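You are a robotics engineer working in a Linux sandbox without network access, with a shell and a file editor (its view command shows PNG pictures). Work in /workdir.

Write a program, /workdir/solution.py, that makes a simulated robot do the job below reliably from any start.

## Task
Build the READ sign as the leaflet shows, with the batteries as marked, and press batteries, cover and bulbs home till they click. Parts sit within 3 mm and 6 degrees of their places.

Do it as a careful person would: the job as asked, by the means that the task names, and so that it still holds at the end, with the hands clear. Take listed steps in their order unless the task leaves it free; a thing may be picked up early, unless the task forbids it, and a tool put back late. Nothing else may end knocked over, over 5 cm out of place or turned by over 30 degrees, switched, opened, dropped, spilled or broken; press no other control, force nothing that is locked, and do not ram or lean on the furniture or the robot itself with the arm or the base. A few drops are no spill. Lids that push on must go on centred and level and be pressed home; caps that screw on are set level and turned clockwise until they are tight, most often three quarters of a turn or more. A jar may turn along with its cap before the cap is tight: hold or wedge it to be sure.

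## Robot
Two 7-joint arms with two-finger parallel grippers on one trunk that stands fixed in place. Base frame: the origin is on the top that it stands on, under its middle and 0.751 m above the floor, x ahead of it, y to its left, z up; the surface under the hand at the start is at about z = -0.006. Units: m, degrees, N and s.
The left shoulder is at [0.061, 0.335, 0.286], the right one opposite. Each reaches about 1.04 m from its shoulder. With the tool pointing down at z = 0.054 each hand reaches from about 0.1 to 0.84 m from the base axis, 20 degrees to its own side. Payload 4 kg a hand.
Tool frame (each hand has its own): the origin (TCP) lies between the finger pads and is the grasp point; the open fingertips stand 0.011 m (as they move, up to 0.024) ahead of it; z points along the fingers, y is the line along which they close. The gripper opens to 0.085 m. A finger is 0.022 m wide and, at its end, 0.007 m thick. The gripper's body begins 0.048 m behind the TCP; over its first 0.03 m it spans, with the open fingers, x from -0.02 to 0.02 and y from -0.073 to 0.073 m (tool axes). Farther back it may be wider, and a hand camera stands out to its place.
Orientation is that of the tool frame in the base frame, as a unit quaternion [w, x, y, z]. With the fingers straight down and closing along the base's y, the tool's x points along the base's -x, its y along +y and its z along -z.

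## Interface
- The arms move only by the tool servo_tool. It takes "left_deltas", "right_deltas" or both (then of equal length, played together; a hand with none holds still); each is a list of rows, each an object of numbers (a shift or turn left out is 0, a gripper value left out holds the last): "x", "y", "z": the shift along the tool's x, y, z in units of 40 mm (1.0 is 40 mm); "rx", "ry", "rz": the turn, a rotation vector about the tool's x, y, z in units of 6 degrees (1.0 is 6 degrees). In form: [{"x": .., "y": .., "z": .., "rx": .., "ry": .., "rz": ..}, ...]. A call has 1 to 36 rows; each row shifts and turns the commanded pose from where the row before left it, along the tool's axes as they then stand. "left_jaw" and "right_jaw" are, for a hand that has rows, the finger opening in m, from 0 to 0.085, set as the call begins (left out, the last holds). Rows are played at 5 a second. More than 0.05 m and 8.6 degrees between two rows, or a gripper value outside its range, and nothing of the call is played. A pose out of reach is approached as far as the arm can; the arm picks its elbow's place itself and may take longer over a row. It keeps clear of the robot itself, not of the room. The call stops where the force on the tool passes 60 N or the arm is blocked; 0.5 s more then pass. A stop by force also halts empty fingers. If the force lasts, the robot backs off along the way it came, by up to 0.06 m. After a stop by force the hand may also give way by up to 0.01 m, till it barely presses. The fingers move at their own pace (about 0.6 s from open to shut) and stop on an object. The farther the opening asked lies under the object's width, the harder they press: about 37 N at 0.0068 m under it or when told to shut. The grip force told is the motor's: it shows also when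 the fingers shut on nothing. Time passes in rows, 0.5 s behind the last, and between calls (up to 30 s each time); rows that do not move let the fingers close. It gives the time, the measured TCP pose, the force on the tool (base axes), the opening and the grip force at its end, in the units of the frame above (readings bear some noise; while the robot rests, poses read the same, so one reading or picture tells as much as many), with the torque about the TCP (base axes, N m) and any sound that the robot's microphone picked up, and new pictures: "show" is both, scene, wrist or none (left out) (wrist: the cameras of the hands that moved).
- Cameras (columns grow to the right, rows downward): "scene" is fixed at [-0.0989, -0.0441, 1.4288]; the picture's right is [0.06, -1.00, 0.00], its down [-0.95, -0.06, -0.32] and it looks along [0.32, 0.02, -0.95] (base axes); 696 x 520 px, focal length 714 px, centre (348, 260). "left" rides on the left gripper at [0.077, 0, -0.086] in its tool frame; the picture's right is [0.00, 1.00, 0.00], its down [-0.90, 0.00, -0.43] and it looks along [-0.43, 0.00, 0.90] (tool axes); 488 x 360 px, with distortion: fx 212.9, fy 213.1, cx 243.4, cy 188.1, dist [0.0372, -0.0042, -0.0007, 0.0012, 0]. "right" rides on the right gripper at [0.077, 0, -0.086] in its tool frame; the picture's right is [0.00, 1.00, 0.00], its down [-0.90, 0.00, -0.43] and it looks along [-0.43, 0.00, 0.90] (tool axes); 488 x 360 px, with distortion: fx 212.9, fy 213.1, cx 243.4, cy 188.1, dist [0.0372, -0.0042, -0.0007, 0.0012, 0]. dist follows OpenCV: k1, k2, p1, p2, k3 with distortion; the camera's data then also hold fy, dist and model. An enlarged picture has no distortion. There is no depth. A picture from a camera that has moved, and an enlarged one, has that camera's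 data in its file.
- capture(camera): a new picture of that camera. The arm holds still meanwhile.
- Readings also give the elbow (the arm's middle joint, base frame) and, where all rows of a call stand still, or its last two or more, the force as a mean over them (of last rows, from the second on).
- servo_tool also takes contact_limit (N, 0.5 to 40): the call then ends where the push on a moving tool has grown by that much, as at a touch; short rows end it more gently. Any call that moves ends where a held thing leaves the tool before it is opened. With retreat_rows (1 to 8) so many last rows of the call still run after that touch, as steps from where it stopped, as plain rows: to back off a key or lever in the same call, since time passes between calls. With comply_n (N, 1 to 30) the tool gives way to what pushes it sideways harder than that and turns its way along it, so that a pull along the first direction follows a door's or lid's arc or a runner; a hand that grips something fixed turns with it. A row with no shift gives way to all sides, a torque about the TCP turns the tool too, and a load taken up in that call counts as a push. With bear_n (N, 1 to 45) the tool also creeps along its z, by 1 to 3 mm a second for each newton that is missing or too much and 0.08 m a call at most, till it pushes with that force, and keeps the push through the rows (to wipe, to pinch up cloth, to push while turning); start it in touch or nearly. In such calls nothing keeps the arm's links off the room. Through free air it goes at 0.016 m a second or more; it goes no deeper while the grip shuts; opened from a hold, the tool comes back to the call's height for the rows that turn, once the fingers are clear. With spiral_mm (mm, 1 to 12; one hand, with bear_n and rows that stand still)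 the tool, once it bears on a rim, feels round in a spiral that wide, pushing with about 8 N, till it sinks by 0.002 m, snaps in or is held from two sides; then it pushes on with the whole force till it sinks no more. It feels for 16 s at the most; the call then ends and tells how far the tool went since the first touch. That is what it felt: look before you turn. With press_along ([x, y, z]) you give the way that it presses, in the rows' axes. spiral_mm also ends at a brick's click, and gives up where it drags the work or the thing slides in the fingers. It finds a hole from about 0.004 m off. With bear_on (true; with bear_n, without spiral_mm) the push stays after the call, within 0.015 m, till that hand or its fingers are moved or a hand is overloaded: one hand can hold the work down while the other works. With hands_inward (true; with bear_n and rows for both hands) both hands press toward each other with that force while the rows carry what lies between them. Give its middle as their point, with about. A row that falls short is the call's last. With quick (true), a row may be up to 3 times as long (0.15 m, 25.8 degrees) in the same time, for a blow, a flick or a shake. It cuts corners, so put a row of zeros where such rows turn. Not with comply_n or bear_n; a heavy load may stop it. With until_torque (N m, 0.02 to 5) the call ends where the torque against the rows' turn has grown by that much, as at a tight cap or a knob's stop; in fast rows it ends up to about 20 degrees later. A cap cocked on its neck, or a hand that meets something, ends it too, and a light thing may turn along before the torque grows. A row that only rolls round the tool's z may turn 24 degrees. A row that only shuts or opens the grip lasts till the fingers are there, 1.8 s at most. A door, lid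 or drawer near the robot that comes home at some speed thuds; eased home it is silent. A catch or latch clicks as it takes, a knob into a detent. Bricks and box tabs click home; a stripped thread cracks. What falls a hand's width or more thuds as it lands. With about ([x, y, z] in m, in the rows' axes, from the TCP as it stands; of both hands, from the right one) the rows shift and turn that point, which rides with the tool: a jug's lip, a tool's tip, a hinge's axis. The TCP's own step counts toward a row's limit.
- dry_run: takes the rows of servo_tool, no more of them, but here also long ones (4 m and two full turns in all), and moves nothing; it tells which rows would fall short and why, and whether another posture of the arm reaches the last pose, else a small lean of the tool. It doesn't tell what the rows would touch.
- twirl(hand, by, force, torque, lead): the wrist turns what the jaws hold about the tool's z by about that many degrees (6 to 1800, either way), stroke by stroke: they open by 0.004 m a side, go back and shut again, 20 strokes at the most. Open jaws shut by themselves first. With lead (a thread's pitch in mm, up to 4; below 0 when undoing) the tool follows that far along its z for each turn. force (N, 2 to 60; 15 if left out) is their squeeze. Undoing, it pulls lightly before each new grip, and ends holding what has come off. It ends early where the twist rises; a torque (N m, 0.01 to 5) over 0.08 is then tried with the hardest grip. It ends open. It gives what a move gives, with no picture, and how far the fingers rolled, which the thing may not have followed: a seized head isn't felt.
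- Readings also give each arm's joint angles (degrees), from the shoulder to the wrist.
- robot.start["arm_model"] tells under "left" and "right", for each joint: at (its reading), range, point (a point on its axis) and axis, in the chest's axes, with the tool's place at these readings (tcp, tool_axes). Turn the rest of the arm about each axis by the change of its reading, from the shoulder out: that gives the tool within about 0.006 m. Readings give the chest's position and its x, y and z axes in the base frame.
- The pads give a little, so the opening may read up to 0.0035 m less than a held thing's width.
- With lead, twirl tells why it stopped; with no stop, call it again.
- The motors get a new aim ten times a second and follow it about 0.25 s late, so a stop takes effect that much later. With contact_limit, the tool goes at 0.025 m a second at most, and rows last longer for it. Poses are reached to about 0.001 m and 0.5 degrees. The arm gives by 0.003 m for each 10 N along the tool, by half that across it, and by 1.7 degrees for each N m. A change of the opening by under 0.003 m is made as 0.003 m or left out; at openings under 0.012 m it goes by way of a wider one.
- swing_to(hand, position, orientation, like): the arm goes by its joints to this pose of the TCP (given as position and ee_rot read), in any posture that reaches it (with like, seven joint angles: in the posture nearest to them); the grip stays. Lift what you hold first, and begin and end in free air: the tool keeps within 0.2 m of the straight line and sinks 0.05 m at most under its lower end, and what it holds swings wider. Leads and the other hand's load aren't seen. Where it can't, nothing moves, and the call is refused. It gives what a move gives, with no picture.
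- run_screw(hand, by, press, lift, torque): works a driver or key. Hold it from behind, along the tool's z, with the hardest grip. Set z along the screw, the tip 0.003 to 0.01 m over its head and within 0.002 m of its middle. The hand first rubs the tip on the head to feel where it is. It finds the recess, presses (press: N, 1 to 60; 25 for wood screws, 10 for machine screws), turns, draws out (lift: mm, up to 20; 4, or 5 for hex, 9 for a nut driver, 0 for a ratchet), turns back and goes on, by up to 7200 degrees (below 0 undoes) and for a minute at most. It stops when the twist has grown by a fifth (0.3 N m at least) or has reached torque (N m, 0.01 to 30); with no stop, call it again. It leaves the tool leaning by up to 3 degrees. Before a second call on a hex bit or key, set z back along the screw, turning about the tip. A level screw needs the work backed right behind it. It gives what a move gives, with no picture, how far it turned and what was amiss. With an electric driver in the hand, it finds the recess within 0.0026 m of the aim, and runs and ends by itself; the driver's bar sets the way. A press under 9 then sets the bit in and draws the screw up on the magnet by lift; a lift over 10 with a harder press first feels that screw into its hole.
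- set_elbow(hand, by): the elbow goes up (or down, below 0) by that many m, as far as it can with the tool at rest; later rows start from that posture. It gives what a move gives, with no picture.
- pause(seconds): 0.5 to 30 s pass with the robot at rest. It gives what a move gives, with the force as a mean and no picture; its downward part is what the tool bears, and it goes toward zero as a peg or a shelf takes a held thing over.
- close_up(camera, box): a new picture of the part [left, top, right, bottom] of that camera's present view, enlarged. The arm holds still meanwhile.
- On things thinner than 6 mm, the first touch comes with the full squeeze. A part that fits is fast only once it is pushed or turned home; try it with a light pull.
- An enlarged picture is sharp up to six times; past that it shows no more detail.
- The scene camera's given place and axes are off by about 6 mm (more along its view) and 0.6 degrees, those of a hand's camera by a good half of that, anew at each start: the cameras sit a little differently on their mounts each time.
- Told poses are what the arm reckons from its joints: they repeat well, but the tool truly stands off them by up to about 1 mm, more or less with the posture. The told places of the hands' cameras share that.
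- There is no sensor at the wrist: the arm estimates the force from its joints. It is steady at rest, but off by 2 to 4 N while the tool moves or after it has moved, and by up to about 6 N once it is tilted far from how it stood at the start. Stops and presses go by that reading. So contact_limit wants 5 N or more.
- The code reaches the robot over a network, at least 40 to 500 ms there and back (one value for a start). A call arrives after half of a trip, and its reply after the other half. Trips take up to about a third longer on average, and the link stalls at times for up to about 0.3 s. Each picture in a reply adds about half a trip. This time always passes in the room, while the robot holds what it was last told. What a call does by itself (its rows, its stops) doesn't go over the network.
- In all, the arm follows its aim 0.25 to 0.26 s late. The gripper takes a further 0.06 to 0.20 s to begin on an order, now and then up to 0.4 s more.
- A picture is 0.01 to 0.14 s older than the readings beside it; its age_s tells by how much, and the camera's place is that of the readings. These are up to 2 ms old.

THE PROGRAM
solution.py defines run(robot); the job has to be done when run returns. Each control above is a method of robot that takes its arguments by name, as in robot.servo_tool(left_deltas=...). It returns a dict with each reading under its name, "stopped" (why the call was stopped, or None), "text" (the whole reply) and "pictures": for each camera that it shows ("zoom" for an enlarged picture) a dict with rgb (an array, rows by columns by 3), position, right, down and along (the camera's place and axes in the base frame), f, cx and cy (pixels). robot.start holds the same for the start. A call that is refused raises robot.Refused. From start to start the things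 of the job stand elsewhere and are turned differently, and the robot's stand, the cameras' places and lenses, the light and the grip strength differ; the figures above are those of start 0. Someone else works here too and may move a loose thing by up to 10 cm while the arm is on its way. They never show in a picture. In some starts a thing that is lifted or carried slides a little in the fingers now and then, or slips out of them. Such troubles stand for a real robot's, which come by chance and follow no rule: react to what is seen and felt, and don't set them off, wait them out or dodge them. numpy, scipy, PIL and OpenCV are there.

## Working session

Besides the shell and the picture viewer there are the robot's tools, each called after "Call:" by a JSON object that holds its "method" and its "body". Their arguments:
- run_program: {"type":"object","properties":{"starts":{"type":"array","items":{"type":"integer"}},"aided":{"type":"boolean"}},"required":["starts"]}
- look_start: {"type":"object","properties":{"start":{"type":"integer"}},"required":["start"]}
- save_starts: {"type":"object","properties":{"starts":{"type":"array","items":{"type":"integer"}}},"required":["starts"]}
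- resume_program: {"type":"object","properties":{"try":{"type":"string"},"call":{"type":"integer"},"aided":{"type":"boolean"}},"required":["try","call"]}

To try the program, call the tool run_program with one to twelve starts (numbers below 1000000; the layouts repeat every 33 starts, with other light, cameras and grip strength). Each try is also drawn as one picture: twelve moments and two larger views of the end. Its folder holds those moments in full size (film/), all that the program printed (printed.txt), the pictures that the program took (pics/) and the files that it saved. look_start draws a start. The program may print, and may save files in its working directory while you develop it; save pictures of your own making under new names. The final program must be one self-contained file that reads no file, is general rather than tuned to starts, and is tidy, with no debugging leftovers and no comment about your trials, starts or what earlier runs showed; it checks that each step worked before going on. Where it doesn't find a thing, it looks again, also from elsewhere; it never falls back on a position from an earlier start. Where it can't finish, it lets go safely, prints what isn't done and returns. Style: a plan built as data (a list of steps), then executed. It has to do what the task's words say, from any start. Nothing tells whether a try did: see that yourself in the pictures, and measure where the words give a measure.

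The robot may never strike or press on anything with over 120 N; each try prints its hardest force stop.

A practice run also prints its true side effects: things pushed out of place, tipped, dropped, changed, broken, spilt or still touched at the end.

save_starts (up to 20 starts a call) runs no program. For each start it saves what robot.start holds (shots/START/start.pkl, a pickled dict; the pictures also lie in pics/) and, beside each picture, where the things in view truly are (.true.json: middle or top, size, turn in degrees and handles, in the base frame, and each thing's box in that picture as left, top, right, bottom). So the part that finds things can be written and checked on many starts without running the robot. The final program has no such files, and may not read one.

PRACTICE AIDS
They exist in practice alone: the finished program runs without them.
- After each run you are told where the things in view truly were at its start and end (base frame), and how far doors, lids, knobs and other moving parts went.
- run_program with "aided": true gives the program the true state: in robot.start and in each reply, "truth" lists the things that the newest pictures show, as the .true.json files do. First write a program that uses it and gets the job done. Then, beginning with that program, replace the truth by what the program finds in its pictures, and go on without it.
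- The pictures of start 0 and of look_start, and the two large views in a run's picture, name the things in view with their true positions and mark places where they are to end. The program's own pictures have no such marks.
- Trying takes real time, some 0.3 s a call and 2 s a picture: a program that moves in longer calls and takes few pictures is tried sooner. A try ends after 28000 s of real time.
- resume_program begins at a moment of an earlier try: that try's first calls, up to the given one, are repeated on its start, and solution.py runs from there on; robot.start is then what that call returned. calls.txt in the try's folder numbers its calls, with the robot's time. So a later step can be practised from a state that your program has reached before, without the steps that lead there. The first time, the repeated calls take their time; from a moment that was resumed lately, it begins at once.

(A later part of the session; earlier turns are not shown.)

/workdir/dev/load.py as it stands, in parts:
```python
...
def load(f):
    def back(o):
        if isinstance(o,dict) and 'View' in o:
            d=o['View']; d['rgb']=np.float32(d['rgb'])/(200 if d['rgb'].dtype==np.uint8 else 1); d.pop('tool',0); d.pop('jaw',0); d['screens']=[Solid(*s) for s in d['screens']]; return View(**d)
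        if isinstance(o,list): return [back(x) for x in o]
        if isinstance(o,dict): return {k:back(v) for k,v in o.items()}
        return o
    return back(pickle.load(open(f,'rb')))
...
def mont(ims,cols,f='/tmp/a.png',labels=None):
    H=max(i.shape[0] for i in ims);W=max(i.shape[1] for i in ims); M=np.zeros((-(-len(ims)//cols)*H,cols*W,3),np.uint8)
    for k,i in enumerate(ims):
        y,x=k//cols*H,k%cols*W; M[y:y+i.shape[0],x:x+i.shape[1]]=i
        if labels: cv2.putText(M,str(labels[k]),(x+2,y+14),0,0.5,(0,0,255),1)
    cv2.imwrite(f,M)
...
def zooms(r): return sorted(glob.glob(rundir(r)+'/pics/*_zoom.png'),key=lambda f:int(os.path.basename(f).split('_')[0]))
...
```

```bash
cd /workdir && cat src/46_parts.py src/75_lookout.py; sed -n 1,151p src/20_arm.py
```

```text
# ---------------------------------------------------------------- the parts

@dataclass
class Pinch:
    """A place where a part can be held between the pads, in the part's frame."""
    centre: np.ndarray
    across: np.ndarray
    width: float
    cost: float = 0.0


@dataclass(eq=False)
class Kind:
    """A kind of part."""
    name: str
    pieces: list  # what it looks like
    solids: list  # what room it takes
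    pinches: list
    spins: np.ndarray  # turns about its z that change nothing
    rests: list  # its axes in the ways it can lie, each with how unhandy that way is
    entry: float  # how deep it goes into its seat
    engaged: float  # this near to home, the seat guides it
    askew: float  # by this much it may seem turned in its seat
    clicks: bool

    def __post_init__(self):
        self.colours = list(dict.fromkeys(piece.colour for piece in self.pieces if piece.colour))
        self.points = np.vstack([piece.points for piece in self.pieces])
        self.radius = norm(self.points).max()
        self.is_round = len(self.spins) > 2
        balls = balls_in(self.points.min(0), self.points.max(0), 0.005)
        self.balls = balls[clearances(balls, self.solids) < -0.004]

    def nearest_alike(self, frame, near):
        """Of the poses that look like this one, the one turned least from another."""
        if self.is_round:
            return pose(place_of(frame), shortest_turn(near[:3, 2], frame[:3, 2]) @ axes_of(near))
        return min(frame @ pose(axes=turn(Z, self.spins)), key=lambda alike: gap(alike, near)[1])


ALL_ROUND = np.arange(0, 360, 15.0)


def battery_kind():
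    """Origin in its middle, z toward the plus pole."""
    return Kind("battery",
                [Piece.turned([(6.9, 23.55), (6.9, 10.8)], "red"), Piece.turned([(6.9, 10.8), (6.9, -24.95)], "green")],
                [Cylinder.box([-0.007, -0.007, -0.025], [0.007, 0.007, 0.025])],
                [Pinch(ORIGIN, Z, 0.05, 1.0)] + [Pinch(spot, Z, 0.05, 7.0) for spot in circle(0.004, 8)]
                + [Pinch(z * Z, turn(Z, spin) @ Y, 0.014, 60 * abs(z))
                   for z in (0, -0.016, 0.016) for spin in ALL_ROUND[:12]],
                ALL_ROUND, [(turn(Y, 90), 0)], entry=0.011, engaged=0.0082, askew=8, clicks=True)


def cover_kind():
    """Origin in its middle, y along it, open toward -z."""
    half = np.array([0.0145, 0.0645, 0.01])
    inside = half - [0.003, 0.003, 0]

    def ends(size, a, b):
        return size * (a + b - np.cross(a, b)), size * (a + b + np.cross(a, b))

    neighbours = [(a, b) for a, b in itertools.combinations([X, Y, Z, -X, -Y, -Z], 2) if a @ b == 0]
    creases = ([Crease(*ends(half, *faces), faces, 82) for faces in neighbours]
               + [Crease(*ends(inside, -Z, side), (-Z,), 68) for side in (X, Y, -X, -Y)])
    return Kind("cover", [replace(Piece.box(-half, half, "dark"), creases=creases)], [Solid.box(-half, half)],
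                [Pinch(y * Y, across, 2 * half @ across, cost + 30 * abs(y))
                 for y in (0, -0.022, 0.022, -0.045, 0.045) for across, cost in ((X, 0), (Z, 1))],
                np.array([0, 180]), [(np.eye(3), 0), (turn(X, 90), 14), (turn(Y, 90), 28), (turn(Y, 180), 28)],
                entry=0.011, engaged=0.006, askew=7, clicks=True)


def bulb_kind(colour):
    """Origin in the middle of the globe, z away from the stem."""
    def over_the_stem(across):
        beyond_globe = 0.026 * across[2] + 0.007 * norm(across[:2]) - 0.012
        return Pinch(-across * beyond_globe / 2, across, 0.024 + beyond_globe, 12.0)

    return Kind(f"{colour} bulb",
                [Piece.turned([(0, 12.1), (3.5, 11.8), (8, 9.5), (11.2, 5), (12, 0), (11.2, -5), (8, -10)], colour),
                 Piece.turned([(8, -10), (7.5, -13)], colour),
                 Piece.turned([(5.9, -13), (5.9, -24.5), (4.3, -26)], None)],
                [Solid(pose(), ORIGIN, 0.012), Cylinder.box([-0.007, -0.007, -0.026], [0.007, 0.007, 0])],
                [Pinch(ORIGIN, turn(Z, spin) @ turn(X, skew) @ Y, 0.024, (skew / 40) ** 2)
                 for skew in (0, -13, 13, -26, 26) for spin in ALL_ROUND[:12]]
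                + [over_the_stem(turn(Y, 15) @ turn(X, skew) @ Z) for skew in range(-52, 53, 13)],
                ALL_ROUND, [(turn(Y, 75), 0), (np.eye(3), np.inf)],
                entry=0.012, engaged=0.007, askew=45, clicks=True)


def bar(left, right, bottom, top):
    return [(left, bottom), (right, bottom), (right, top), (left, top)]


def bowl(centre, outer, inner, count):
    """The right half of an oval ring, as so many convex strokes."""
    arcs = [(turn(Z, np.linspace(i, i + 1, 6) * 180 / count - 90) @ X)[:, :2] for i in range(count)]
    return [centre + np.vstack([arc * outer, arc[[0, -1]] * inner]) for arc in arcs]


def letter_kind(letter, colour, strokes, widest=None):
    """Origin in its middle, x to the right, y up, z out of its face; the back is bare wood.

    Strokes are in mm from the middle of its foot; widest is a height where its flanks are parallel.
    """
    def in_frame(corners):
        return np.c_[np.array(corners) - [0, 47], np.zeros(len(corners))] / 1000

    face, top = 0.009 * Z, np.array([-0.001, 0.035, 0])
    flats = [in_frame(stroke) for stroke in [bar(-32, 32, 0, 14), *strokes]]
    body, foot, sole = np.vstack(flats[1:]), in_frame(bar(-32, 32, 1.2, 14)), in_frame([(-30.8, 0), (30.8, 0)])
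    left, right = body[:, 0].min(), body[:, 0].max()
    spots = [top, *in_frame([(-22, 10), (22, 10)]), *(flat.mean(0) for flat in flats[1:])]
    pinches = ([Pinch(spot, Z, 0.018, 30 * norm(spot - top)) for spot in spots] + [Pinch(-0.037 * Y, X, 0.064, 3)]
               + [Pinch(-0.032 * Y + z * Z, X, 0.064, 4) for z in (-0.003, 0.003)])
    if widest:
        pinches.append(Pinch(in_frame([(500 * (left + right), widest)])[0], X, right - left, 2))
    return Kind(f"letter {letter}",
                [Piece(np.vstack([foot + face, foot - face, sole + 0.87 * face, sole - 0.87 * face]), colour)]
                + [Piece(np.vstack([flat + face, flat - face]), colour) for flat in flats[1:]]
                + [Piece(flat - face, None, back_only=True) for flat in flats[1:]],
                [Solid.box(flat.min(0) - face, flat.max(0) + face) for flat in (flats[0], body)],
                pinches, np.array([0]),
                [(turn(X, 90), 0), (np.eye(3), 14), (turn(X, 180), 14)]
                + [(turn(X, 90) @ turn(Z, roll), np.inf) for roll in (90, 180, 270)],
                entry=0.012, engaged=0.007, askew=5, clicks=False)


BATTERY, COVER = battery_kind(), cover_kind()
BULBS = {colour: bulb_kind(colour) for colour in ("pink", "yellow", "teal", "purple")}
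LETTERS = {
    "R": letter_kind("R", "pink", [bar(-31, -14, 14, 94), bar(-14, 4, 78.7, 94), bar(-14, 4, 44, 59.3),
                                   *bowl((4, 69), 25, (8, 9.7), 4),
                                   [(-3.8, 44), (14.4, 47), (31, 14), (11.7, 14)]], 69),
    "E": letter_kind("E", "yellow", [bar(-29, -14, 14, 94), bar(-14, 26.8, 77, 94), bar(-14, 19, 46, 62),
                                     bar(-14, 26.8, 14, 31)], 85),
    "A": letter_kind("A", "teal", [[(-31, 14), (-14, 14), (6.2, 94), (-10, 94)],
                                   [(31, 14), (14, 14), (-6.2, 94), (10, 94)], bar(-11, 11, 28.8, 44.1)]),
    "D": letter_kind("D", "purple", [bar(-31, -14, 14, 94), bar(-14, -6, 77, 94), bar(-14, -6, 14, 31),
                                     *bowl((-6, 54), (37, 40), (20.3, 23.3), 6)], 54)}


# ---------------------------------------------------------------- looking round

class Lookout:
    """Keeps what is known of the bench true, with the hands' cameras."""
    SIDES = np.array([[-0.4, 0.6, 1], [-0.4, -0.6, 1], [0.6, 0, 1]])
    # Rounds of rows over the bench: the x looked at, the camera's lean along x, and the ys.
    ROUNDS = [[(0.02, -0.45, np.linspace(-0.42, 0.45, 7)), (0.02, 0.15, np.linspace(0.52, -0.49, 8))],
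              [(0.22, -1.3, np.linspace(-0.6, 0.6, 9)), (-0.2, 0.4, np.linspace(0.6, -0.6, 9))]]

    def __init__(self, rig):
        """Find the sign, and with its help how the cameras sit on their mounts and see colours."""
        self.rig, self.bench = rig, Bench(find_sign(rig), rig.stand())
        found = [pair for hand in HANDS for pair in calibration_views(rig, hand, self.bench.sign, self.unsure_space())]
        sign, rig.mount_error = solve_mounts(found, self.bench.sign)
        rig.tint = {hand: tint_of([view for view, _ in found if view.hand == hand], sign) for hand in HANDS}
        self.bench, self.is_sign_lost = Bench(sign, rig.stand()), False

    def unsure_space(self):
        """What to keep out of while some part may be anywhere."""
        return self.bench.solids() + [WORK_AREA.within(self.bench.frame)]

    def face(self, points, toward, distance, solids, unlike=()):
        """Bring the nearer hand's camera, or else the other's, to see the points; tells which, if any."""
        hands = HANDS if points[:, 1].mean() > 0 else HANDS[::-1]
        return next((hand for hand in hands if self.rig.look(hand, points, toward, distance, solids, unlike)), None)

    def views_round(self, points, distance, solids, areas):
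        """Pictures of each area, from three sides of the points."""
        views, directions = [], []
        for toward in self.SIDES:
            if hand := self.face(points, toward, distance, solids, directions):
                directions.append(self.rig.eye(hand) - points.mean(0))
                views += [self.rig.picture(hand, area) for area in areas]
        return [views[i::len(areas)] for i in range(len(areas))]

    def survey(self, rows):
        frame, views = self.bench.frame, []
        for x, lean, ys in rows:
            for y in ys:
                points = apply(frame, combinations([x - 0.2, x, x + 0.2], [y - 0.1, y + 0.1], [0.04]).T)
                if hand := self.face(points, Z + lean * X, 0.33, self.unsure_space()):
                    views += [self.rig.picture(hand, apply(frame, combinations(xs, [y - 0.18, y + 0.18], [0]).T))
                              for xs in ([x - 0.26, x + 0.08], [x - 0.08, x + 0.28])]
        self.bench.review(views)
        self.bench.discover(views)

    def search_nearby(self):
        """Look for each newly lost part round the place where it last was."""
        for part in self.bench.parts * 2:
            if part.is_newly_lost:
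                area = part.last_place * [1, 1, 0] + circle(0.11 + part.kind.radius, 8)
                part.last_place = None
                views, = self.views_round(area + 0.04 * Z, 0.31, self.unsure_space(), [area])
                self.bench.review(views)
                self.bench.discover(views)

    def search_sign(self):
        bench, before = self.bench, self.bench.sign
        area = apply(before, DECK_CORNERS * [2.3, 1.6, 1])
        views, = self.views_round(area, 0.36, self.unsure_space(), [area])
        for sign in [before] + [spot_sign(view, before[2, 3])[0] for view in views]:
            bench.move_sign(sign)
            if views and bench.track_sign(views):
                self.is_sign_lost = False
                return bench.review(views)
        bench.move_sign(before)
        raise Setback("the sign is not to be seen")

    def search(self, kind):
        """Look further and further, till neither the sign nor a part of this kind is lost."""
        if self.is_sign_lost:
            self.search_sign()
        self.search_nearby()
        for rows in self.ROUNDS:
            if any(part.is_lost and part.kind is kind for part in self.bench.parts):
                self.survey(rows)

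    def inspect(self, part):
        """Measure a part and its neighbours from close by."""
        bench, centre, radius = self.bench, place_of(part.pose), part.kind.radius
        top = apply(part.pose, part.kind.points)[:, 2].max()
        points = np.r_[centre[:2], max(centre[2] + 0.015, top - 0.03)] + circle(radius, 6)
        close, wide = self.views_round(points, 0.2, bench.solids(),
                                       [centre + sphere(radius + 0.035, 30), centre + circle(0.2, 8)])
        if len(close) < 2:
            raise Setback(f"no view of the {part.kind.name}")
        bench.track_sign(wide)
        for other in bench.loose_near(moved_balls(part.pose, part.kind.balls), 0.025, part):
            bench.measure(other, close)
        found = bench.measure(part, close)
        bench.review(wide)
        if not found:
            part.misses += 1
            part.lose(centre if part.misses % 2 else None)
        if not found or any(other.is_newly_lost for other in bench.parts):
            raise Setback(f"the {part.kind.name} or something near it has moved")

    def confirm(self, hand, part):
        """A last glance before the fingers go down: is everything still where it was?"""
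        centre = place_of(part.pose)
        close = self.rig.picture(hand, centre + sphere(part.kind.radius + 0.02, 30))
        patch = Patch(close, part.kind, centre, self.bench.solids(part))
        fit = fit_part([close], part.kind, part.pose, self.bench.solids(part))
        aside = norm(np.cross(place_of(fit.pose) - centre, unit(centre - place_of(close.camera))))
        if fit.wanted.sum() > 20 and (fit.share < 0.5 or aside > 0.003) and match([patch], part.pose) < 0.7:
            raise Setback(f"the {part.kind.name} is no longer where it was")
        self.bench.review([self.rig.picture(hand, centre + circle(0.2, 8))])
        if any(other.is_newly_lost for other in self.bench.parts):
            raise Setback(f"something near the {part.kind.name} has moved")

    def watch(self, holder, points, unlike):
        """Bring the free hand's camera to see the points crosswise to these directions; tells whether it did."""
        rig, centre = self.rig, points.mean(0)
        eyes = eyes_round(centre, [0.22, 0.29, 0.38])
        seen = in_sight(eyes[:, None], points, self.bench.solids() + rig.limb(holder) + rig.stand()).mean(1)
        offsets = eyes - centre
        cost = (12 * (1 - seen) + 8 * norm(offsets) + ((angle_between(offsets, Z) - 50) / 20) ** 2
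                + 7 * np.max(unit(offsets) @ unit(np.array(unlike)).T, 1).clip(0) ** 4)
        wake = [solid.within(pose(height * Z)) for solid in rig.limb(holder) for height in (-0.025, 0.025)]
        return rig.look_from(OTHER[holder], points, eyes, cost, self.bench.solids() + wake)

    def locate_held(self, move):
        """Measure how a part sits in the fingers above its seat, and where the sign is."""
        rig, bench, hand, kind = self.rig, self.bench, move.hand, move.part.kind
        expected = rig.tool(hand) @ inverse(move.grip.in_part)
        points = apply(expected, kind.points)
        low = points[points[:, 2] < points[:, 2].min() + 0.015]
        areas = [np.vstack([points + 0.012 * way for way in (X, Y, Z, -X, -Y, -Z)]),
                 np.r_[points.mean(0)[:2], bench.sign[2, 3] + DECK] + circle(0.095, 8)]
        stations, directions = [], [rig.eye(hand) - low.mean(0)]
        while len(stations) < 2 and self.watch(hand, low[::1 + len(low) // 24], directions):
            directions.append(rig.eye(OTHER[hand]) - low.mean(0))
            stations.append([rig.picture(OTHER[hand], area) for area in areas])
        rig.park(OTHER[hand], bench.solids())
        close, wide = zip([rig.picture(hand, area) for area in areas], *stations)
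        fit, sign_fit = fit_held(close, wide, kind, rig.tool(hand), expected, bench.sign, bench.part_solids())
        if sign_fit.share < 0.45:
            self.is_sign_lost = True
            raise Setback("the sign is no longer where it was")
        if fit.share < 0.35:
            raise Setback(f"cannot make out the {kind.name} in the fingers")
        bench.move_sign(sign_fit.pose)
        move.grip.in_part = inverse(kind.nearest_alike(fit.pose, expected)) @ rig.tool(hand)


# ---------------------------------------------------------------- the robot's build

HANDS = ("left", "right")
OTHER = {"left": "right", "right": "left"}
ELBOW, WRIST = 3, 5  # the joints that bend them
WIDEST_JAW = 0.085
CAMERA_MAST = [Solid.rod([0, 0, 0.1], [-0.24, 0, 1.0], 0.025),
               Solid.box([-0.12, -0.03, 0.06], [0.085, 0.03, 0.125]),
               Solid.box([-0.065, -0.065, -0.05], [0.065, 0.065, 0.08], 0.03)]
BEHIND_MAST = Solid.box([-1, -0.02, -0.3], [0, 0.02, 1]).within(pose([0, 0, 0.1], turn(Y, -15)))


def fingertip(jaw):
    """How far the fingertips stand ahead of the TCP at this opening."""
    return np.sqrt(0.0571 ** 2 - (jaw / 2 - 0.0052) ** 2) - 0.0324


def finger_balls(jaw):
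    """The two pads and their backs, in the tool frame."""
    inner, tip = jaw / 2, fingertip(jaw)
    one = np.vstack([
        balls_in([-0.0113, inner, tip - 0.003], [0.0113, inner + 0.0075, tip + 0.0003], 0.0019),
        balls_in([-0.011, inner, tip - 0.037], [0.011, inner + 0.0075, tip - 0.002], 0.00375),
        balls_in([-0.0075, inner + 0.005, tip - 0.04], [0.0075, inner + 0.0142, tip - 0.004], 0.0046)])
    return np.vstack([one, one * [1, -1, 1, 1]])


def gripper_balls(jaw):
    """Knuckles, palm, cameras and wrist, in the tool frame."""
    inner, tip = jaw / 2, fingertip(jaw)
    link = np.linspace([0.006, inner + 0.025, tip - 0.05, 0.009],
                       [0.006, min(0.061, 0.052 + inner / 2), -0.062 - 0.55 * inner, 0.01], 5)
    one = np.vstack([
        balls_in([-0.02, inner, tip - 0.051], [0.02, inner + 0.016, tip - 0.036], 0.008),
        balls_in([-0.02, 0.6 * inner, tip - 0.07], [0.02, 0.6 * inner + 0.02, tip - 0.05], 0.01),
        link, link * [-1, 1, 1, 1]])
    return np.vstack([
        one, one * [1, -1, 1, 1],
        balls_in([-0.021, -0.044, -0.11], [0.021, 0.044, -0.048], 0.021),
        balls_in([-0.058, -0.02, -0.121], [-0.03, 0.02, -0.079], 0.012),
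        balls_in([0.03, -0.048, -0.172], [0.083, 0.048, -0.138], 0.017),
        balls_in([-0.042, -0.042, -0.3], [0.042, 0.042, -0.085], 0.042),
        [[0.081, 0, -0.099, 0.021], [0.052, 0, -0.115, 0.012]]])


def hand_balls(jaw):
    return np.vstack([finger_balls(jaw), gripper_balls(jaw)])


def gripper_solids(jaw):
    """What of a hand can hide things from its own camera, in the tool frame."""
    inner, tip = jaw / 2, fingertip(jaw)
    one = [Solid.box([-0.011, inner, tip - 0.038], [0.011, inner + 0.0075, tip]),
           Solid.box([-0.0075, inner, tip - 0.04], [0.0075, inner + 0.014, tip - 0.004]),
           Solid.box([-0.02, inner, tip - 0.1], [0.02, inner + 0.034, tip - 0.037], 0.006),
           Solid.rod([0, inner + 0.025, tip - 0.052], [0, 0.057, -0.062 - 0.55 * inner], 0.014)]
    palm = Solid.box([-0.02, -0.043, -0.1], [0.02, 0.043, -0.048], 0.008)
    return [palm] + one + [solid.within(pose(axes=turn(Z, 180))) for solid in one]


class Arm:
    """Kinematics of one arm, in the base frame."""

    def __init__(self, model, chest):
        self.known = np.array(model["at"])
        self.limits = np.array(model["range"]).T
        self.points = apply(chest, np.array(model["point"]))
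        self.axes = unit(np.array(model["axis"]) @ axes_of(chest).T)
        self.tool = chest @ pose(model["tcp"], rotation(rotation_vector(np.array(model["tool_axes"]).T)))
        points, axes, tool = self.forward(np.zeros(7))
        self.shoulder = np.r_[points[0, :2], points[1, 2]]
        self.lengths = np.diff([points[1, 2], points[3, 2], points[5, 2], tool[2, 3]])
        self.signs = np.sign(axes.sum(-1))
        self.upright_axes = axes_of(tool)

    def forward(self, joints):
        """Each joint's place and axis, and the tool's pose."""
        chain, points, axes = pose(np.zeros(joints.shape[:-1] + (3,))), [], []
        for i, (point, axis) in enumerate(zip(self.points, self.axes)):
            points.append(at(chain, point))
            axes.append(axes_of(chain) @ axis)
            swing = turn(axis, joints[..., i] - self.known[i])
            chain = chain @ pose(point - swing @ point, swing)
        return np.stack(points, -2), np.stack(axes, -2), chain @ self.tool

    def follow(self, joints, target, steps=4):
        """The joint angles near the given ones that reach the target, and whether they do."""
        for step in range(steps + 1):
            points, axes, tool = self.forward(joints)
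            twist = np.cross(axes_of(tool), axes_of(target), axis=-2).sum(-1) / 2
            miss = np.concatenate([place_of(target) - place_of(tool), 0.3 * twist], -1)
            if step < steps:
                slope = np.concatenate([np.cross(axes, place_of(tool)[..., None, :] - points), 0.3 * axes], -1)
                damped = np.swapaxes(slope, -1, -2) @ slope + 1e-4 * np.eye(6)
                joints = joints + np.degrees(slope @ np.linalg.solve(damped, miss[..., None]))[..., 0]
        return joints, norm(miss) < 0.001

    def postures(self, targets, swivels):
        """Joint angles (target, swivel, 7) with the elbow swung so far from its highest place."""
        upper, fore, hand = self.lengths
        targets = targets[:, None]
        reach = place_of(targets) - hand * targets[..., :3, 2] - self.shoulder
        span, out = np.clip(norm(reach), 0.15, upper + fore - 0.002), unit(reach)
        hinge = (turn(out, swivels) @ unit(np.cross(Z, out))[..., None])[..., 0]
        lift = np.degrees(np.arccos((upper ** 2 + span ** 2 - fore ** 2) / (2 * upper * span)))
        bend = np.degrees(np.arccos((span ** 2 - upper ** 2 - fore ** 2) / (2 * upper * fore)))
        along = (turn(hinge, -lift) @ out[..., None])[..., 0]
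        shoulder = np.stack([np.cross(hinge, along), hinge, along], -1)
        wrist = np.swapaxes(shoulder @ turn(Y, bend), -1, -2) @ axes_of(targets) @ self.upright_axes.T
        joints = np.stack([*self.ball_joint(shoulder), bend + 0 * swivels, *self.ball_joint(wrist)], -1)
        twisted = np.abs(joints[..., 2]) > 90
        joints[twisted, :3] = self.bent_back(joints[twisted, :3])
        return self.follow(joints * self.signs, targets, 2)

    @staticmethod
    def ball_joint(axes):
        return heading(axes[..., 2]), angle_between(axes[..., 2], Z), heading(axes[..., 2, :] * [-1, 1, 1])

    @staticmethod
    def bent_back(angles):
        """The other three angles that give a ball joint the same turn."""
        return (angles * [1, -1, 1] + [0, 180, 0]) % 360 - 180

    def slack(self, joints):
        """How far each joint is from its nearer limit."""
        return np.minimum(joints - self.limits[0], self.limits[1] - joints)

    def link_balls(self, points):
        """The elbow and the forearm."""
        shares = np.linspace(0, 1, 7)[:, None]
        centres = points[..., 3:4, :] * (1 - shares) + points[..., 5:6, :] * shares
        return np.concatenate([centres, np.full(centres.shape[:-1] + (1,), 0.056)], -1)

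    def foot(self):
        x, y, z = self.shoulder
        return [Solid.rod([x, y, 0], [x, y, 0.15], 0.049), Solid.rod([x, y, 0.22], [x, y, z], 0.068),
                Solid.box([x - 0.055, y - 0.055, -0.02], [x + 0.055, y + 0.055, 0])]

    def berth(self):
        """The space round the foot that the robot keeps its hands out of."""
        x, y, z = self.shoulder
        return [Solid.rod([x, y, 0.035], [x, y, 0.15], 0.057), Solid.rod([x, y, 0.22], [x, y, z], 0.074)]

    def solids(self, joints):
        """The arm up to its gripper."""
        points, _, tool = self.forward(joints)
        return [Solid.rod(points[1], points[3], 0.062), Solid.rod(points[3], points[5], 0.056),
                Solid.rod(points[5], at(tool, -0.12 * Z), 0.045),
                Solid.box([-0.06, -0.05, -0.175], [0.1, 0.05, -0.075], 0.02).within(tool)]
```

View /workdir/runs/042_start228/film.png

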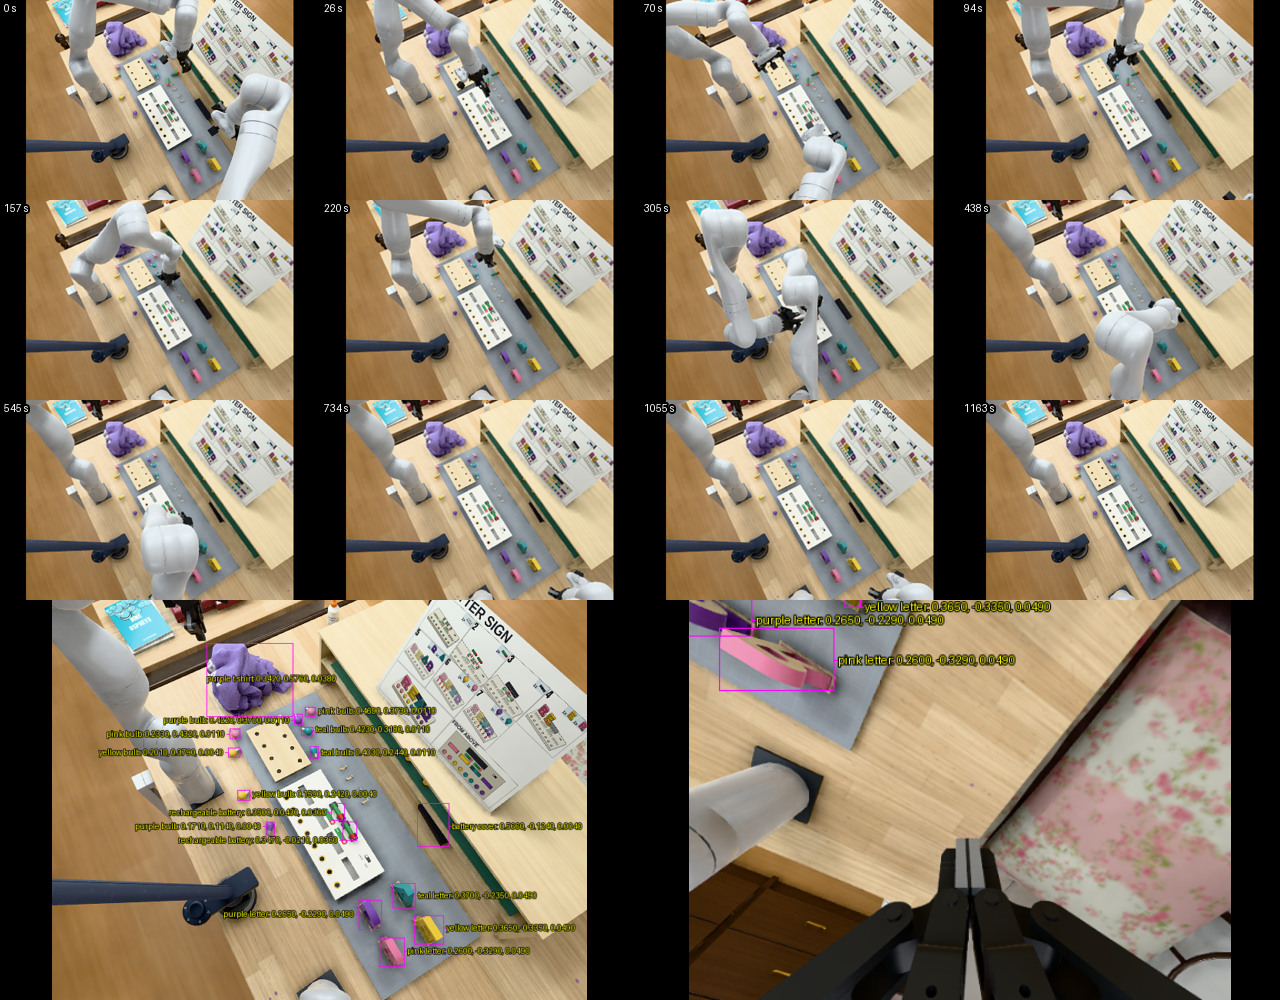

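```bash
cd /workdir && cat dev/load.py dev/hooks.py dev/mk.sh dev/ed.py; ls runs/042_start228/pics | grep png | tail -14; ls runs/042_start211/pics | grep png | tail -12
```

```text
import glob,pickle,sys,time
for f in sorted(glob.glob('/workdir/src/*.py')): exec(compile(open(f).read(),f,'exec'))
np.set_printoptions(precision=2,suppress=True,linewidth=200)
def load(f):
    def back(o):
        if isinstance(o,dict) and 'View' in o:
            d=o['View']; d['rgb']=np.float32(d['rgb'])/(200 if d['rgb'].dtype==np.uint8 else 1); d.pop('tool',0); d.pop('jaw',0); d['screens']=[Solid(*s) for s in d['screens']]; return View(**d)
        if isinstance(o,list): return [back(x) for x in o]
        if isinstance(o,dict): return {k:back(v) for k,v in o.items()}
        return o
    return back(pickle.load(open(f,'rb')))
def bgr(rgb): return np.ascontiguousarray((np.clip(rgb,0,1)*255).astype('u1')[...,::-1])
def draw(view,items,sc=2,reach=0.001,screens=None):
    im=cv2.resize(bgr(view.rgb),None,fx=sc,fy=sc,interpolation=cv2.INTER_CUBIC)
    for pieces,frame in items:
        S=inverse(view.camera)@frame
        for P,_,_ in view.outline(pieces,S):
            for u in view.pixels(apply(S,P)): cv2.circle(im,tuple(np.int32(np.round((u+.5)*sc-.5))),1,(255,0,0),-1)
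        if reach:
            e,_=view.edges(pieces,S,reach,view.screens if screens is None else screens)
            for u in e[:,3:5]: cv2.circle(im,tuple(np.int32(np.round((u+.5)*sc-.5))),1,(0,0,255),-1)
    return im
def mont(ims,cols,f='/tmp/a.png',labels=None):
    H=max(i.shape[0] for i in ims);W=max(i.shape[1] for i in ims); M=np.zeros((-(-len(ims)//cols)*H,cols*W,3),np.uint8)
    for k,i in enumerate(ims):
        y,x=k//cols*H,k%cols*W; M[y:y+i.shape[0],x:x+i.shape[1]]=i
        if labels: cv2.putText(M,str(labels[k]),(x+2,y+14),0,0.5,(0,0,255),1)
    cv2.imwrite(f,M)
def ortho(view,O,U,V,nu,nv,s,step=None,u0=0,v0=0,su=1,sv=1):
    a,b=np.meshgrid((np.arange(nu)-nu/2)*s,(np.arange(nv)-nv/2)*s)
    im=bgr(view.colours_at(view.project(np.array(O)+a[...,None]*np.array(U)+b[...,None]*np.array(V))))
    if step:
        ov=im.copy()
        for k in range(-60,60):
            x=int(round(nu/2+k*step/s)); y=int(round(nv/2+k*step/s)); cv2.line(ov,(x,0),(x,nv),(255,0,0),1); cv2.line(ov,(0,y),(nu,y),(255,0,0),1)
        im=cv2.addWeighted(im,.75,ov,.25,0)
        for k in range(-60,60):
            x=int(round(nu/2+k*step/s)); y=int(round(nv/2+k*step/s))
            cv2.putText(im,'%d'%round((u0+su*k*step)*1000),(x,10),0,0.35,(0,0,255)); cv2.putText(im,'%d'%round((v0+sv*k*step)*1000),(0,y),0,0.35,(0,0,255))
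    return im
A=pickle.load(open('/workdir/dev/allt.pkl','rb'))
class R0: pass
def rig_of(k):
    r=R0(); r.start=pickle.load(open(f'/workdir/shots/{k%33}/start.pkl','rb')); return Rig(r)
KINDS={s.kind.name:s.kind for st in PLAN for s in st}
def middle(kind,T): return at(T,-0.007*Z*('bulb' in kind.name))

import io,os,re
SEATS=[s for st in PLAN for s in st]
def rundir(r): return sorted(glob.glob(f'/workdir/runs/*{r}' if 'start' in str(r) else f'/workdir/runs/*_start{r}'))[-1]
def zooms(r): return sorted(glob.glob(rundir(r)+'/pics/*_zoom.png'),key=lambda f:int(os.path.basename(f).split('_')[0]))
def snaps(r):
    out=[]; f=open(rundir(r)+'/snaps.pkl','rb')
    while True:
        try: out.append(pickle.load(f))
        except EOFError: return out
def snap(r,i,raw=None,pics=True):
    class U(pickle.Unpickler):
        def persistent_load(s,p):
            return {'kind':lambda x:KINDS[x],'seat':lambda x:SEATS[x],'none':lambda x:None,'blank':lambda x:np.zeros(x,'u1'),'class':lambda x:globals()[x]}[p[0]](p[1])
    name,self,a,k=U(io.BytesIO(raw or snaps(r)[i])).load(); Z_=zooms(r) if pics else None
    def fill(o):
        if isinstance(o,View) and o.rgb is None: o.rgb=np.float32(cv2.imread(Z_[o.number])[...,::-1]/255)
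        elif isinstance(o,(list,tuple)): [fill(x) for x in o]
    if pics: fill(a)
    return name,self,a
import json
def view_of(r,n,err=None):
    f=zooms(r)[n]; j=json.load(open(f[:-4]+'.json'))
    return View('?',np.float32(cv2.imread(f)[...,::-1]/255),j['f'],np.array([j['cx'],j['cy']])-.5,Rig.told_camera(j),[])
def on_sign(v,sign,screens=[]):
    "re-express the camera in the sign frame, by the marks"
    v.screens=v.screens+screens
    s,_=align_to_sign(v,sign,[0.01,0.3],(0.008,0.006,0.004)); s,sh=align_to_sign(v,s,[0.01,0.5],(0.003,0.002,0.001,0.0007))
    v.camera=inverse(s)@v.camera; v.screens=[x.within(inverse(s)) for x in v.screens]; return sh
class Fake:
    class Refused(Exception): pass
    def __init__(s,rig): s.rig=rig; rig.robot=s; s.n=0
    def put(s,h,q):
        T=s.rig.arms[h].forward(np.array(q))[2]; st=dict(s.rig.state,stopped=None); st[h+'_position']=place_of(T); st[h+'_ee_rot']=Rotation.from_matrix(axes_of(T)).as_quat(scalar_first=True); st[h+'_joint angles']=q; s.rig.state=st; s.rig.aim[h]=T; return st
    def swing_to(s,hand,position,orientation,like): s.n+=1; return s.put(hand,like)
Part.__setstate__=lambda s,d: s.__dict__.update({k.replace('failed_','tried_'):v for k,v in d.items()})

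# ---- development only
import pickle, time, traceback, io, builtins
np.set_printoptions(precision=1, suppress=True, linewidth=200)
_LOG = open('log.txt', 'w'); _SNAP = open('snaps.pkl', 'wb'); _S = dict(n=0, pics=0, t=0, truth=[], snaps=0, depth=0, b=None, sb=[]); _RGB = {}
def log(*a): builtins.print(*a, file=_LOG, flush=True)
def print(*a):
    log('PRINT', *a)
    if str(a[0]).startswith('Setback'): _S['sb'].append('#%d %s' % (_S['n'], a[0][17:80]))
    else: builtins.print(*a)
class Spy:
    def __init__(s, robot):
        s._r = robot; s.start = robot.start; s.Refused = robot.Refused; s.keys = set(robot.start) | {'truth'}
    def __getattr__(s, name):
        f = getattr(s._r, name)
        def call(**k):
            try: r = f(**k)
            except s._r.Refused as e:
                log('      REFUSED', name, k.get('hand'), e); raise
            _S['n'] += 1; _S['t'] = r.get('time_s', _S['t'])
            if r.get('truth'): _S['truth'] = r['truth']; _S.setdefault('truths', {})[_S['pics']] = r['truth']
            if name != 'close_up':
                h = k.get('hand') or ('left' if 'left_deltas' in k else 'right')
                o = {a: (round(b, 4) if isinstance(b, float) else b) for a, b in k.items() if a in ('contact_limit', 'bear_n', 'spiral_mm', 'comply_n', h + '_jaw')}
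                ex = {a: b for a, b in r.items() if a not in s.keys and 'joints allow' not in a and 'mean force' not in a}
                log('      #%d %s %s t%.0f' % (_S['n'], name[:5], h[0], r['time_s']), np.array(r[h + '_position']) * 1e3, np.int32(r[h + '_joint angles']) if name == 'swing_to' else 'F%s' % r[h + '_ft_force'], 'off%d' % np.abs(np.array(k['like']) - r[h + '_joint angles']).max() if name == 'swing_to' else '', 'w%.1f' % (r[h + '_width'] * 1e3), o or '', 'STOP ' + r['stopped'] if r['stopped'] else '', ex or '')
            return r
        return call
class _P(pickle.Pickler):
    def persistent_id(s, o):
        if isinstance(o, Kind): return ('kind', o.name)
        if isinstance(o, Seat): return ('seat', [x for st in PLAN for x in st].index(o))
        if isinstance(o, Spy): return ('none', 0)
        if isinstance(o, np.ndarray) and o.ndim == 3 and o.size > 100000: return ('blank', o.shape)
        if isinstance(o, type) and globals().get(o.__name__) is o and o.__module__ == View.__module__: return ('class', o.__name__)
    def reducer_override(s, o):
        if isinstance(o, View):
            import copyreg
            return copyreg._reconstructor, (View, object, None), dict(o.__dict__, rgb=None, masks={})
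        return NotImplemented
def _show(o):
    if isinstance(o, Part): return '<%s %s>' % (o.kind.name, 'None' if o.pose is None else '%s z%s' % (place_of(o.pose) * 1e3, np.int32([angle_between(o.pose[:3, 2], Z), heading(o.pose[:3, 2])])))
    if isinstance(o, Seat): return 'seat%d' % [x for st in PLAN for x in st].index(o)
    if isinstance(o, Move): return '<%s lean %d/%d w%.0f+%.0f tip%s c%.1f>' % (o.hand, lean_of(o.grip.tool), lean_of(o.goal @ o.grip.in_part), o.grip.width * 1e3, (o.grip.opening - o.grip.width) * 1e3, 1e3 * at(o.grip.in_part, fingertip(o.grip.width) * Z), getattr(o, 'cost', 0))
    if isinstance(o, Fit): return '<fit %s/%s>' % (o.hits, o.wanted)
    if isinstance(o, Kind): return o.name
    if isinstance(o, (float, np.floating)): return '%.4f' % o
    if isinstance(o, (str, bool, np.bool_, int)) or o is None: return str(o)
    return '.'
def _wrap(cls, name, snap=False):
    if not hasattr(cls, name): return
    f = getattr(cls, name)
    def g(self, *a, **k):
        tag = ''
        if snap:
            buf = io.BytesIO(); _P(buf).dump((name, self, a, k)); pickle.dump(buf.getvalue(), _SNAP); _SNAP.flush(); tag = 'S%d' % _S['snaps']; _S['snaps'] += 1
        head = ' ' * _S['depth'] + name + ' ' + tag; t = time.process_time()
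        if not snap: log(head, *map(_show, a))
        before = {p: p.is_lost for p in self.parts} if cls is Bench else {}
        sign = getattr(self, 'sign', None)
        _S['depth'] += 1
        try: r = f(self, *a, **k)
        finally: _S['depth'] -= 1
        if snap or r is not None and _show(r) != '.':
            log(head, *(map(_show, a) if snap else []), '->', _show(r), *[_show(p) for p in before if before[p] != p.is_lost], '%.0fs' % (time.process_time() - t),
                *(['sign', 1e3 * place_of(inverse(sign) @ self.sign), '%.2f' % heading((inverse(sign) @ self.sign)[:3, 0])] if sign is not None and sign is not self.sign else []))
        return r
    setattr(cls, name, g)
for _n in 'work_on make_way pick let_go lay_down insert press drag lower finish'.split(): _wrap(Builder, _n)
for _n in 'survey inspect search_sign'.split(): _wrap(Lookout, _n)
for _n in 'measure review discover track_sign still_there sits_home'.split(): _wrap(Bench, _n, True)
for _n in 'move goal_for press drag'.split(): _wrap(Planner, _n, True)
_go = Rig.go
def _go2(self, *a):
    try: _go(self, *a)
    except Setback:
        buf = io.BytesIO(); _P(buf).dump(('go', self, a, {})); pickle.dump(buf.getvalue(), _SNAP); _SNAP.flush(); log('  go failed S%d' % _S['snaps']); _S['snaps'] += 1
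        raise
Rig.go = _go2
_picture = Rig.picture
def _pic(self, hand, points):
    v = _picture(self, hand, points); v.number = _S['pics']; _S['pics'] += 1; return v
Rig.picture = _pic
_fit_held = fit_held
def fit_held(*a):
    buf = io.BytesIO(); _P(buf).dump(('fit_held', None, a, {})); pickle.dump(buf.getvalue(), _SNAP); _SNAP.flush(); _S['snaps'] += 1
    t = time.process_time(); fit, sf = _fit_held(*a); sign = sf.pose; kind, tool, expected, old = a[2:6]; T = kind.nearest_alike(fit.pose, expected)
    log('    fit_held S%d' % (_S['snaps'] - 1), kind.name, _show(fit), 'in tool', (place_of(T) - place_of(expected)) @ axes_of(tool) * 1e3, rotation_vector(axes_of(T) @ axes_of(expected).T) @ axes_of(tool), 'sign %.2f' % sf.share, 1e3 * place_of(inverse(old) @ sign)[:2], '%.2f' % heading((inverse(old) @ sign)[:3, 0]), '%.0fs' % (time.process_time() - t))
    return fit, sf
_run = run
def run(robot):
    t = time.time()
    try: _run(Spy(robot))
    except Exception: log(traceback.format_exc()); builtins.print(traceback.format_exc()[-500:])
    pickle.dump(_S.get('truths'), open('truths.pkl', 'wb'))
    builtins.print('real %.0f s, cpu %.0f s, %d setbacks' % (time.time() - t, time.process_time(), len(_S['sb'])), *_S['sb'][:5], sep=' | ')
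#!/bin/sh
cd /workdir; if [ "$1" = final ]; then cat src/*.py > solution.py; else cat src/*.py dev/hooks.py "$@" > solution.py; fi; python3 -c "import ast;ast.parse(open('solution.py').read())"; wc -l solution.py
def sub(f,a,b,n=1):
    import glob
    f=glob.glob('/workdir/src/%s*'%f)[0] if isinstance(f,int) else f
    s=open(f).read(); assert a in s,(f,a); open(f,'w').write(s.replace(a,b,n))
def between(f,a,b,new):
    import glob
    f=glob.glob('/workdir/src/%s*'%f)[0]
    s=open(f).read(); i=s.index(a); j=s.index(b,i+1) if b else len(s); open(f,'w').write(s[:i]+new+s[j:])
405_zoom.png
406_zoom.png
412_zoom.png
413_zoom.png
416_zoom.png
417_zoom.png
420_zoom.png
421_zoom.png
427_zoom.png
428_zoom.png
431_zoom.png
432_zoom.png
435_zoom.png
436_zoom.png
888_zoom.png
889_zoom.png
891_zoom.png
892_zoom.png
894_zoom.png
895_zoom.png
898_zoom.png
899_zoom.png
901_zoom.png
902_zoom.png
904_zoom.png
905_zoom.png
```

```bash
cd /workdir && OMP_NUM_THREADS=1 python3 - <<'E'
exec(open('dev/load.py').read())
ims=[cv2.imread(f) for f in zooms('042_start211')[-6:]]+[cv2.imread(f) for f in zooms('042_start228')[-6:]]
mont(ims,3)
E
```

```text
(no output)
```

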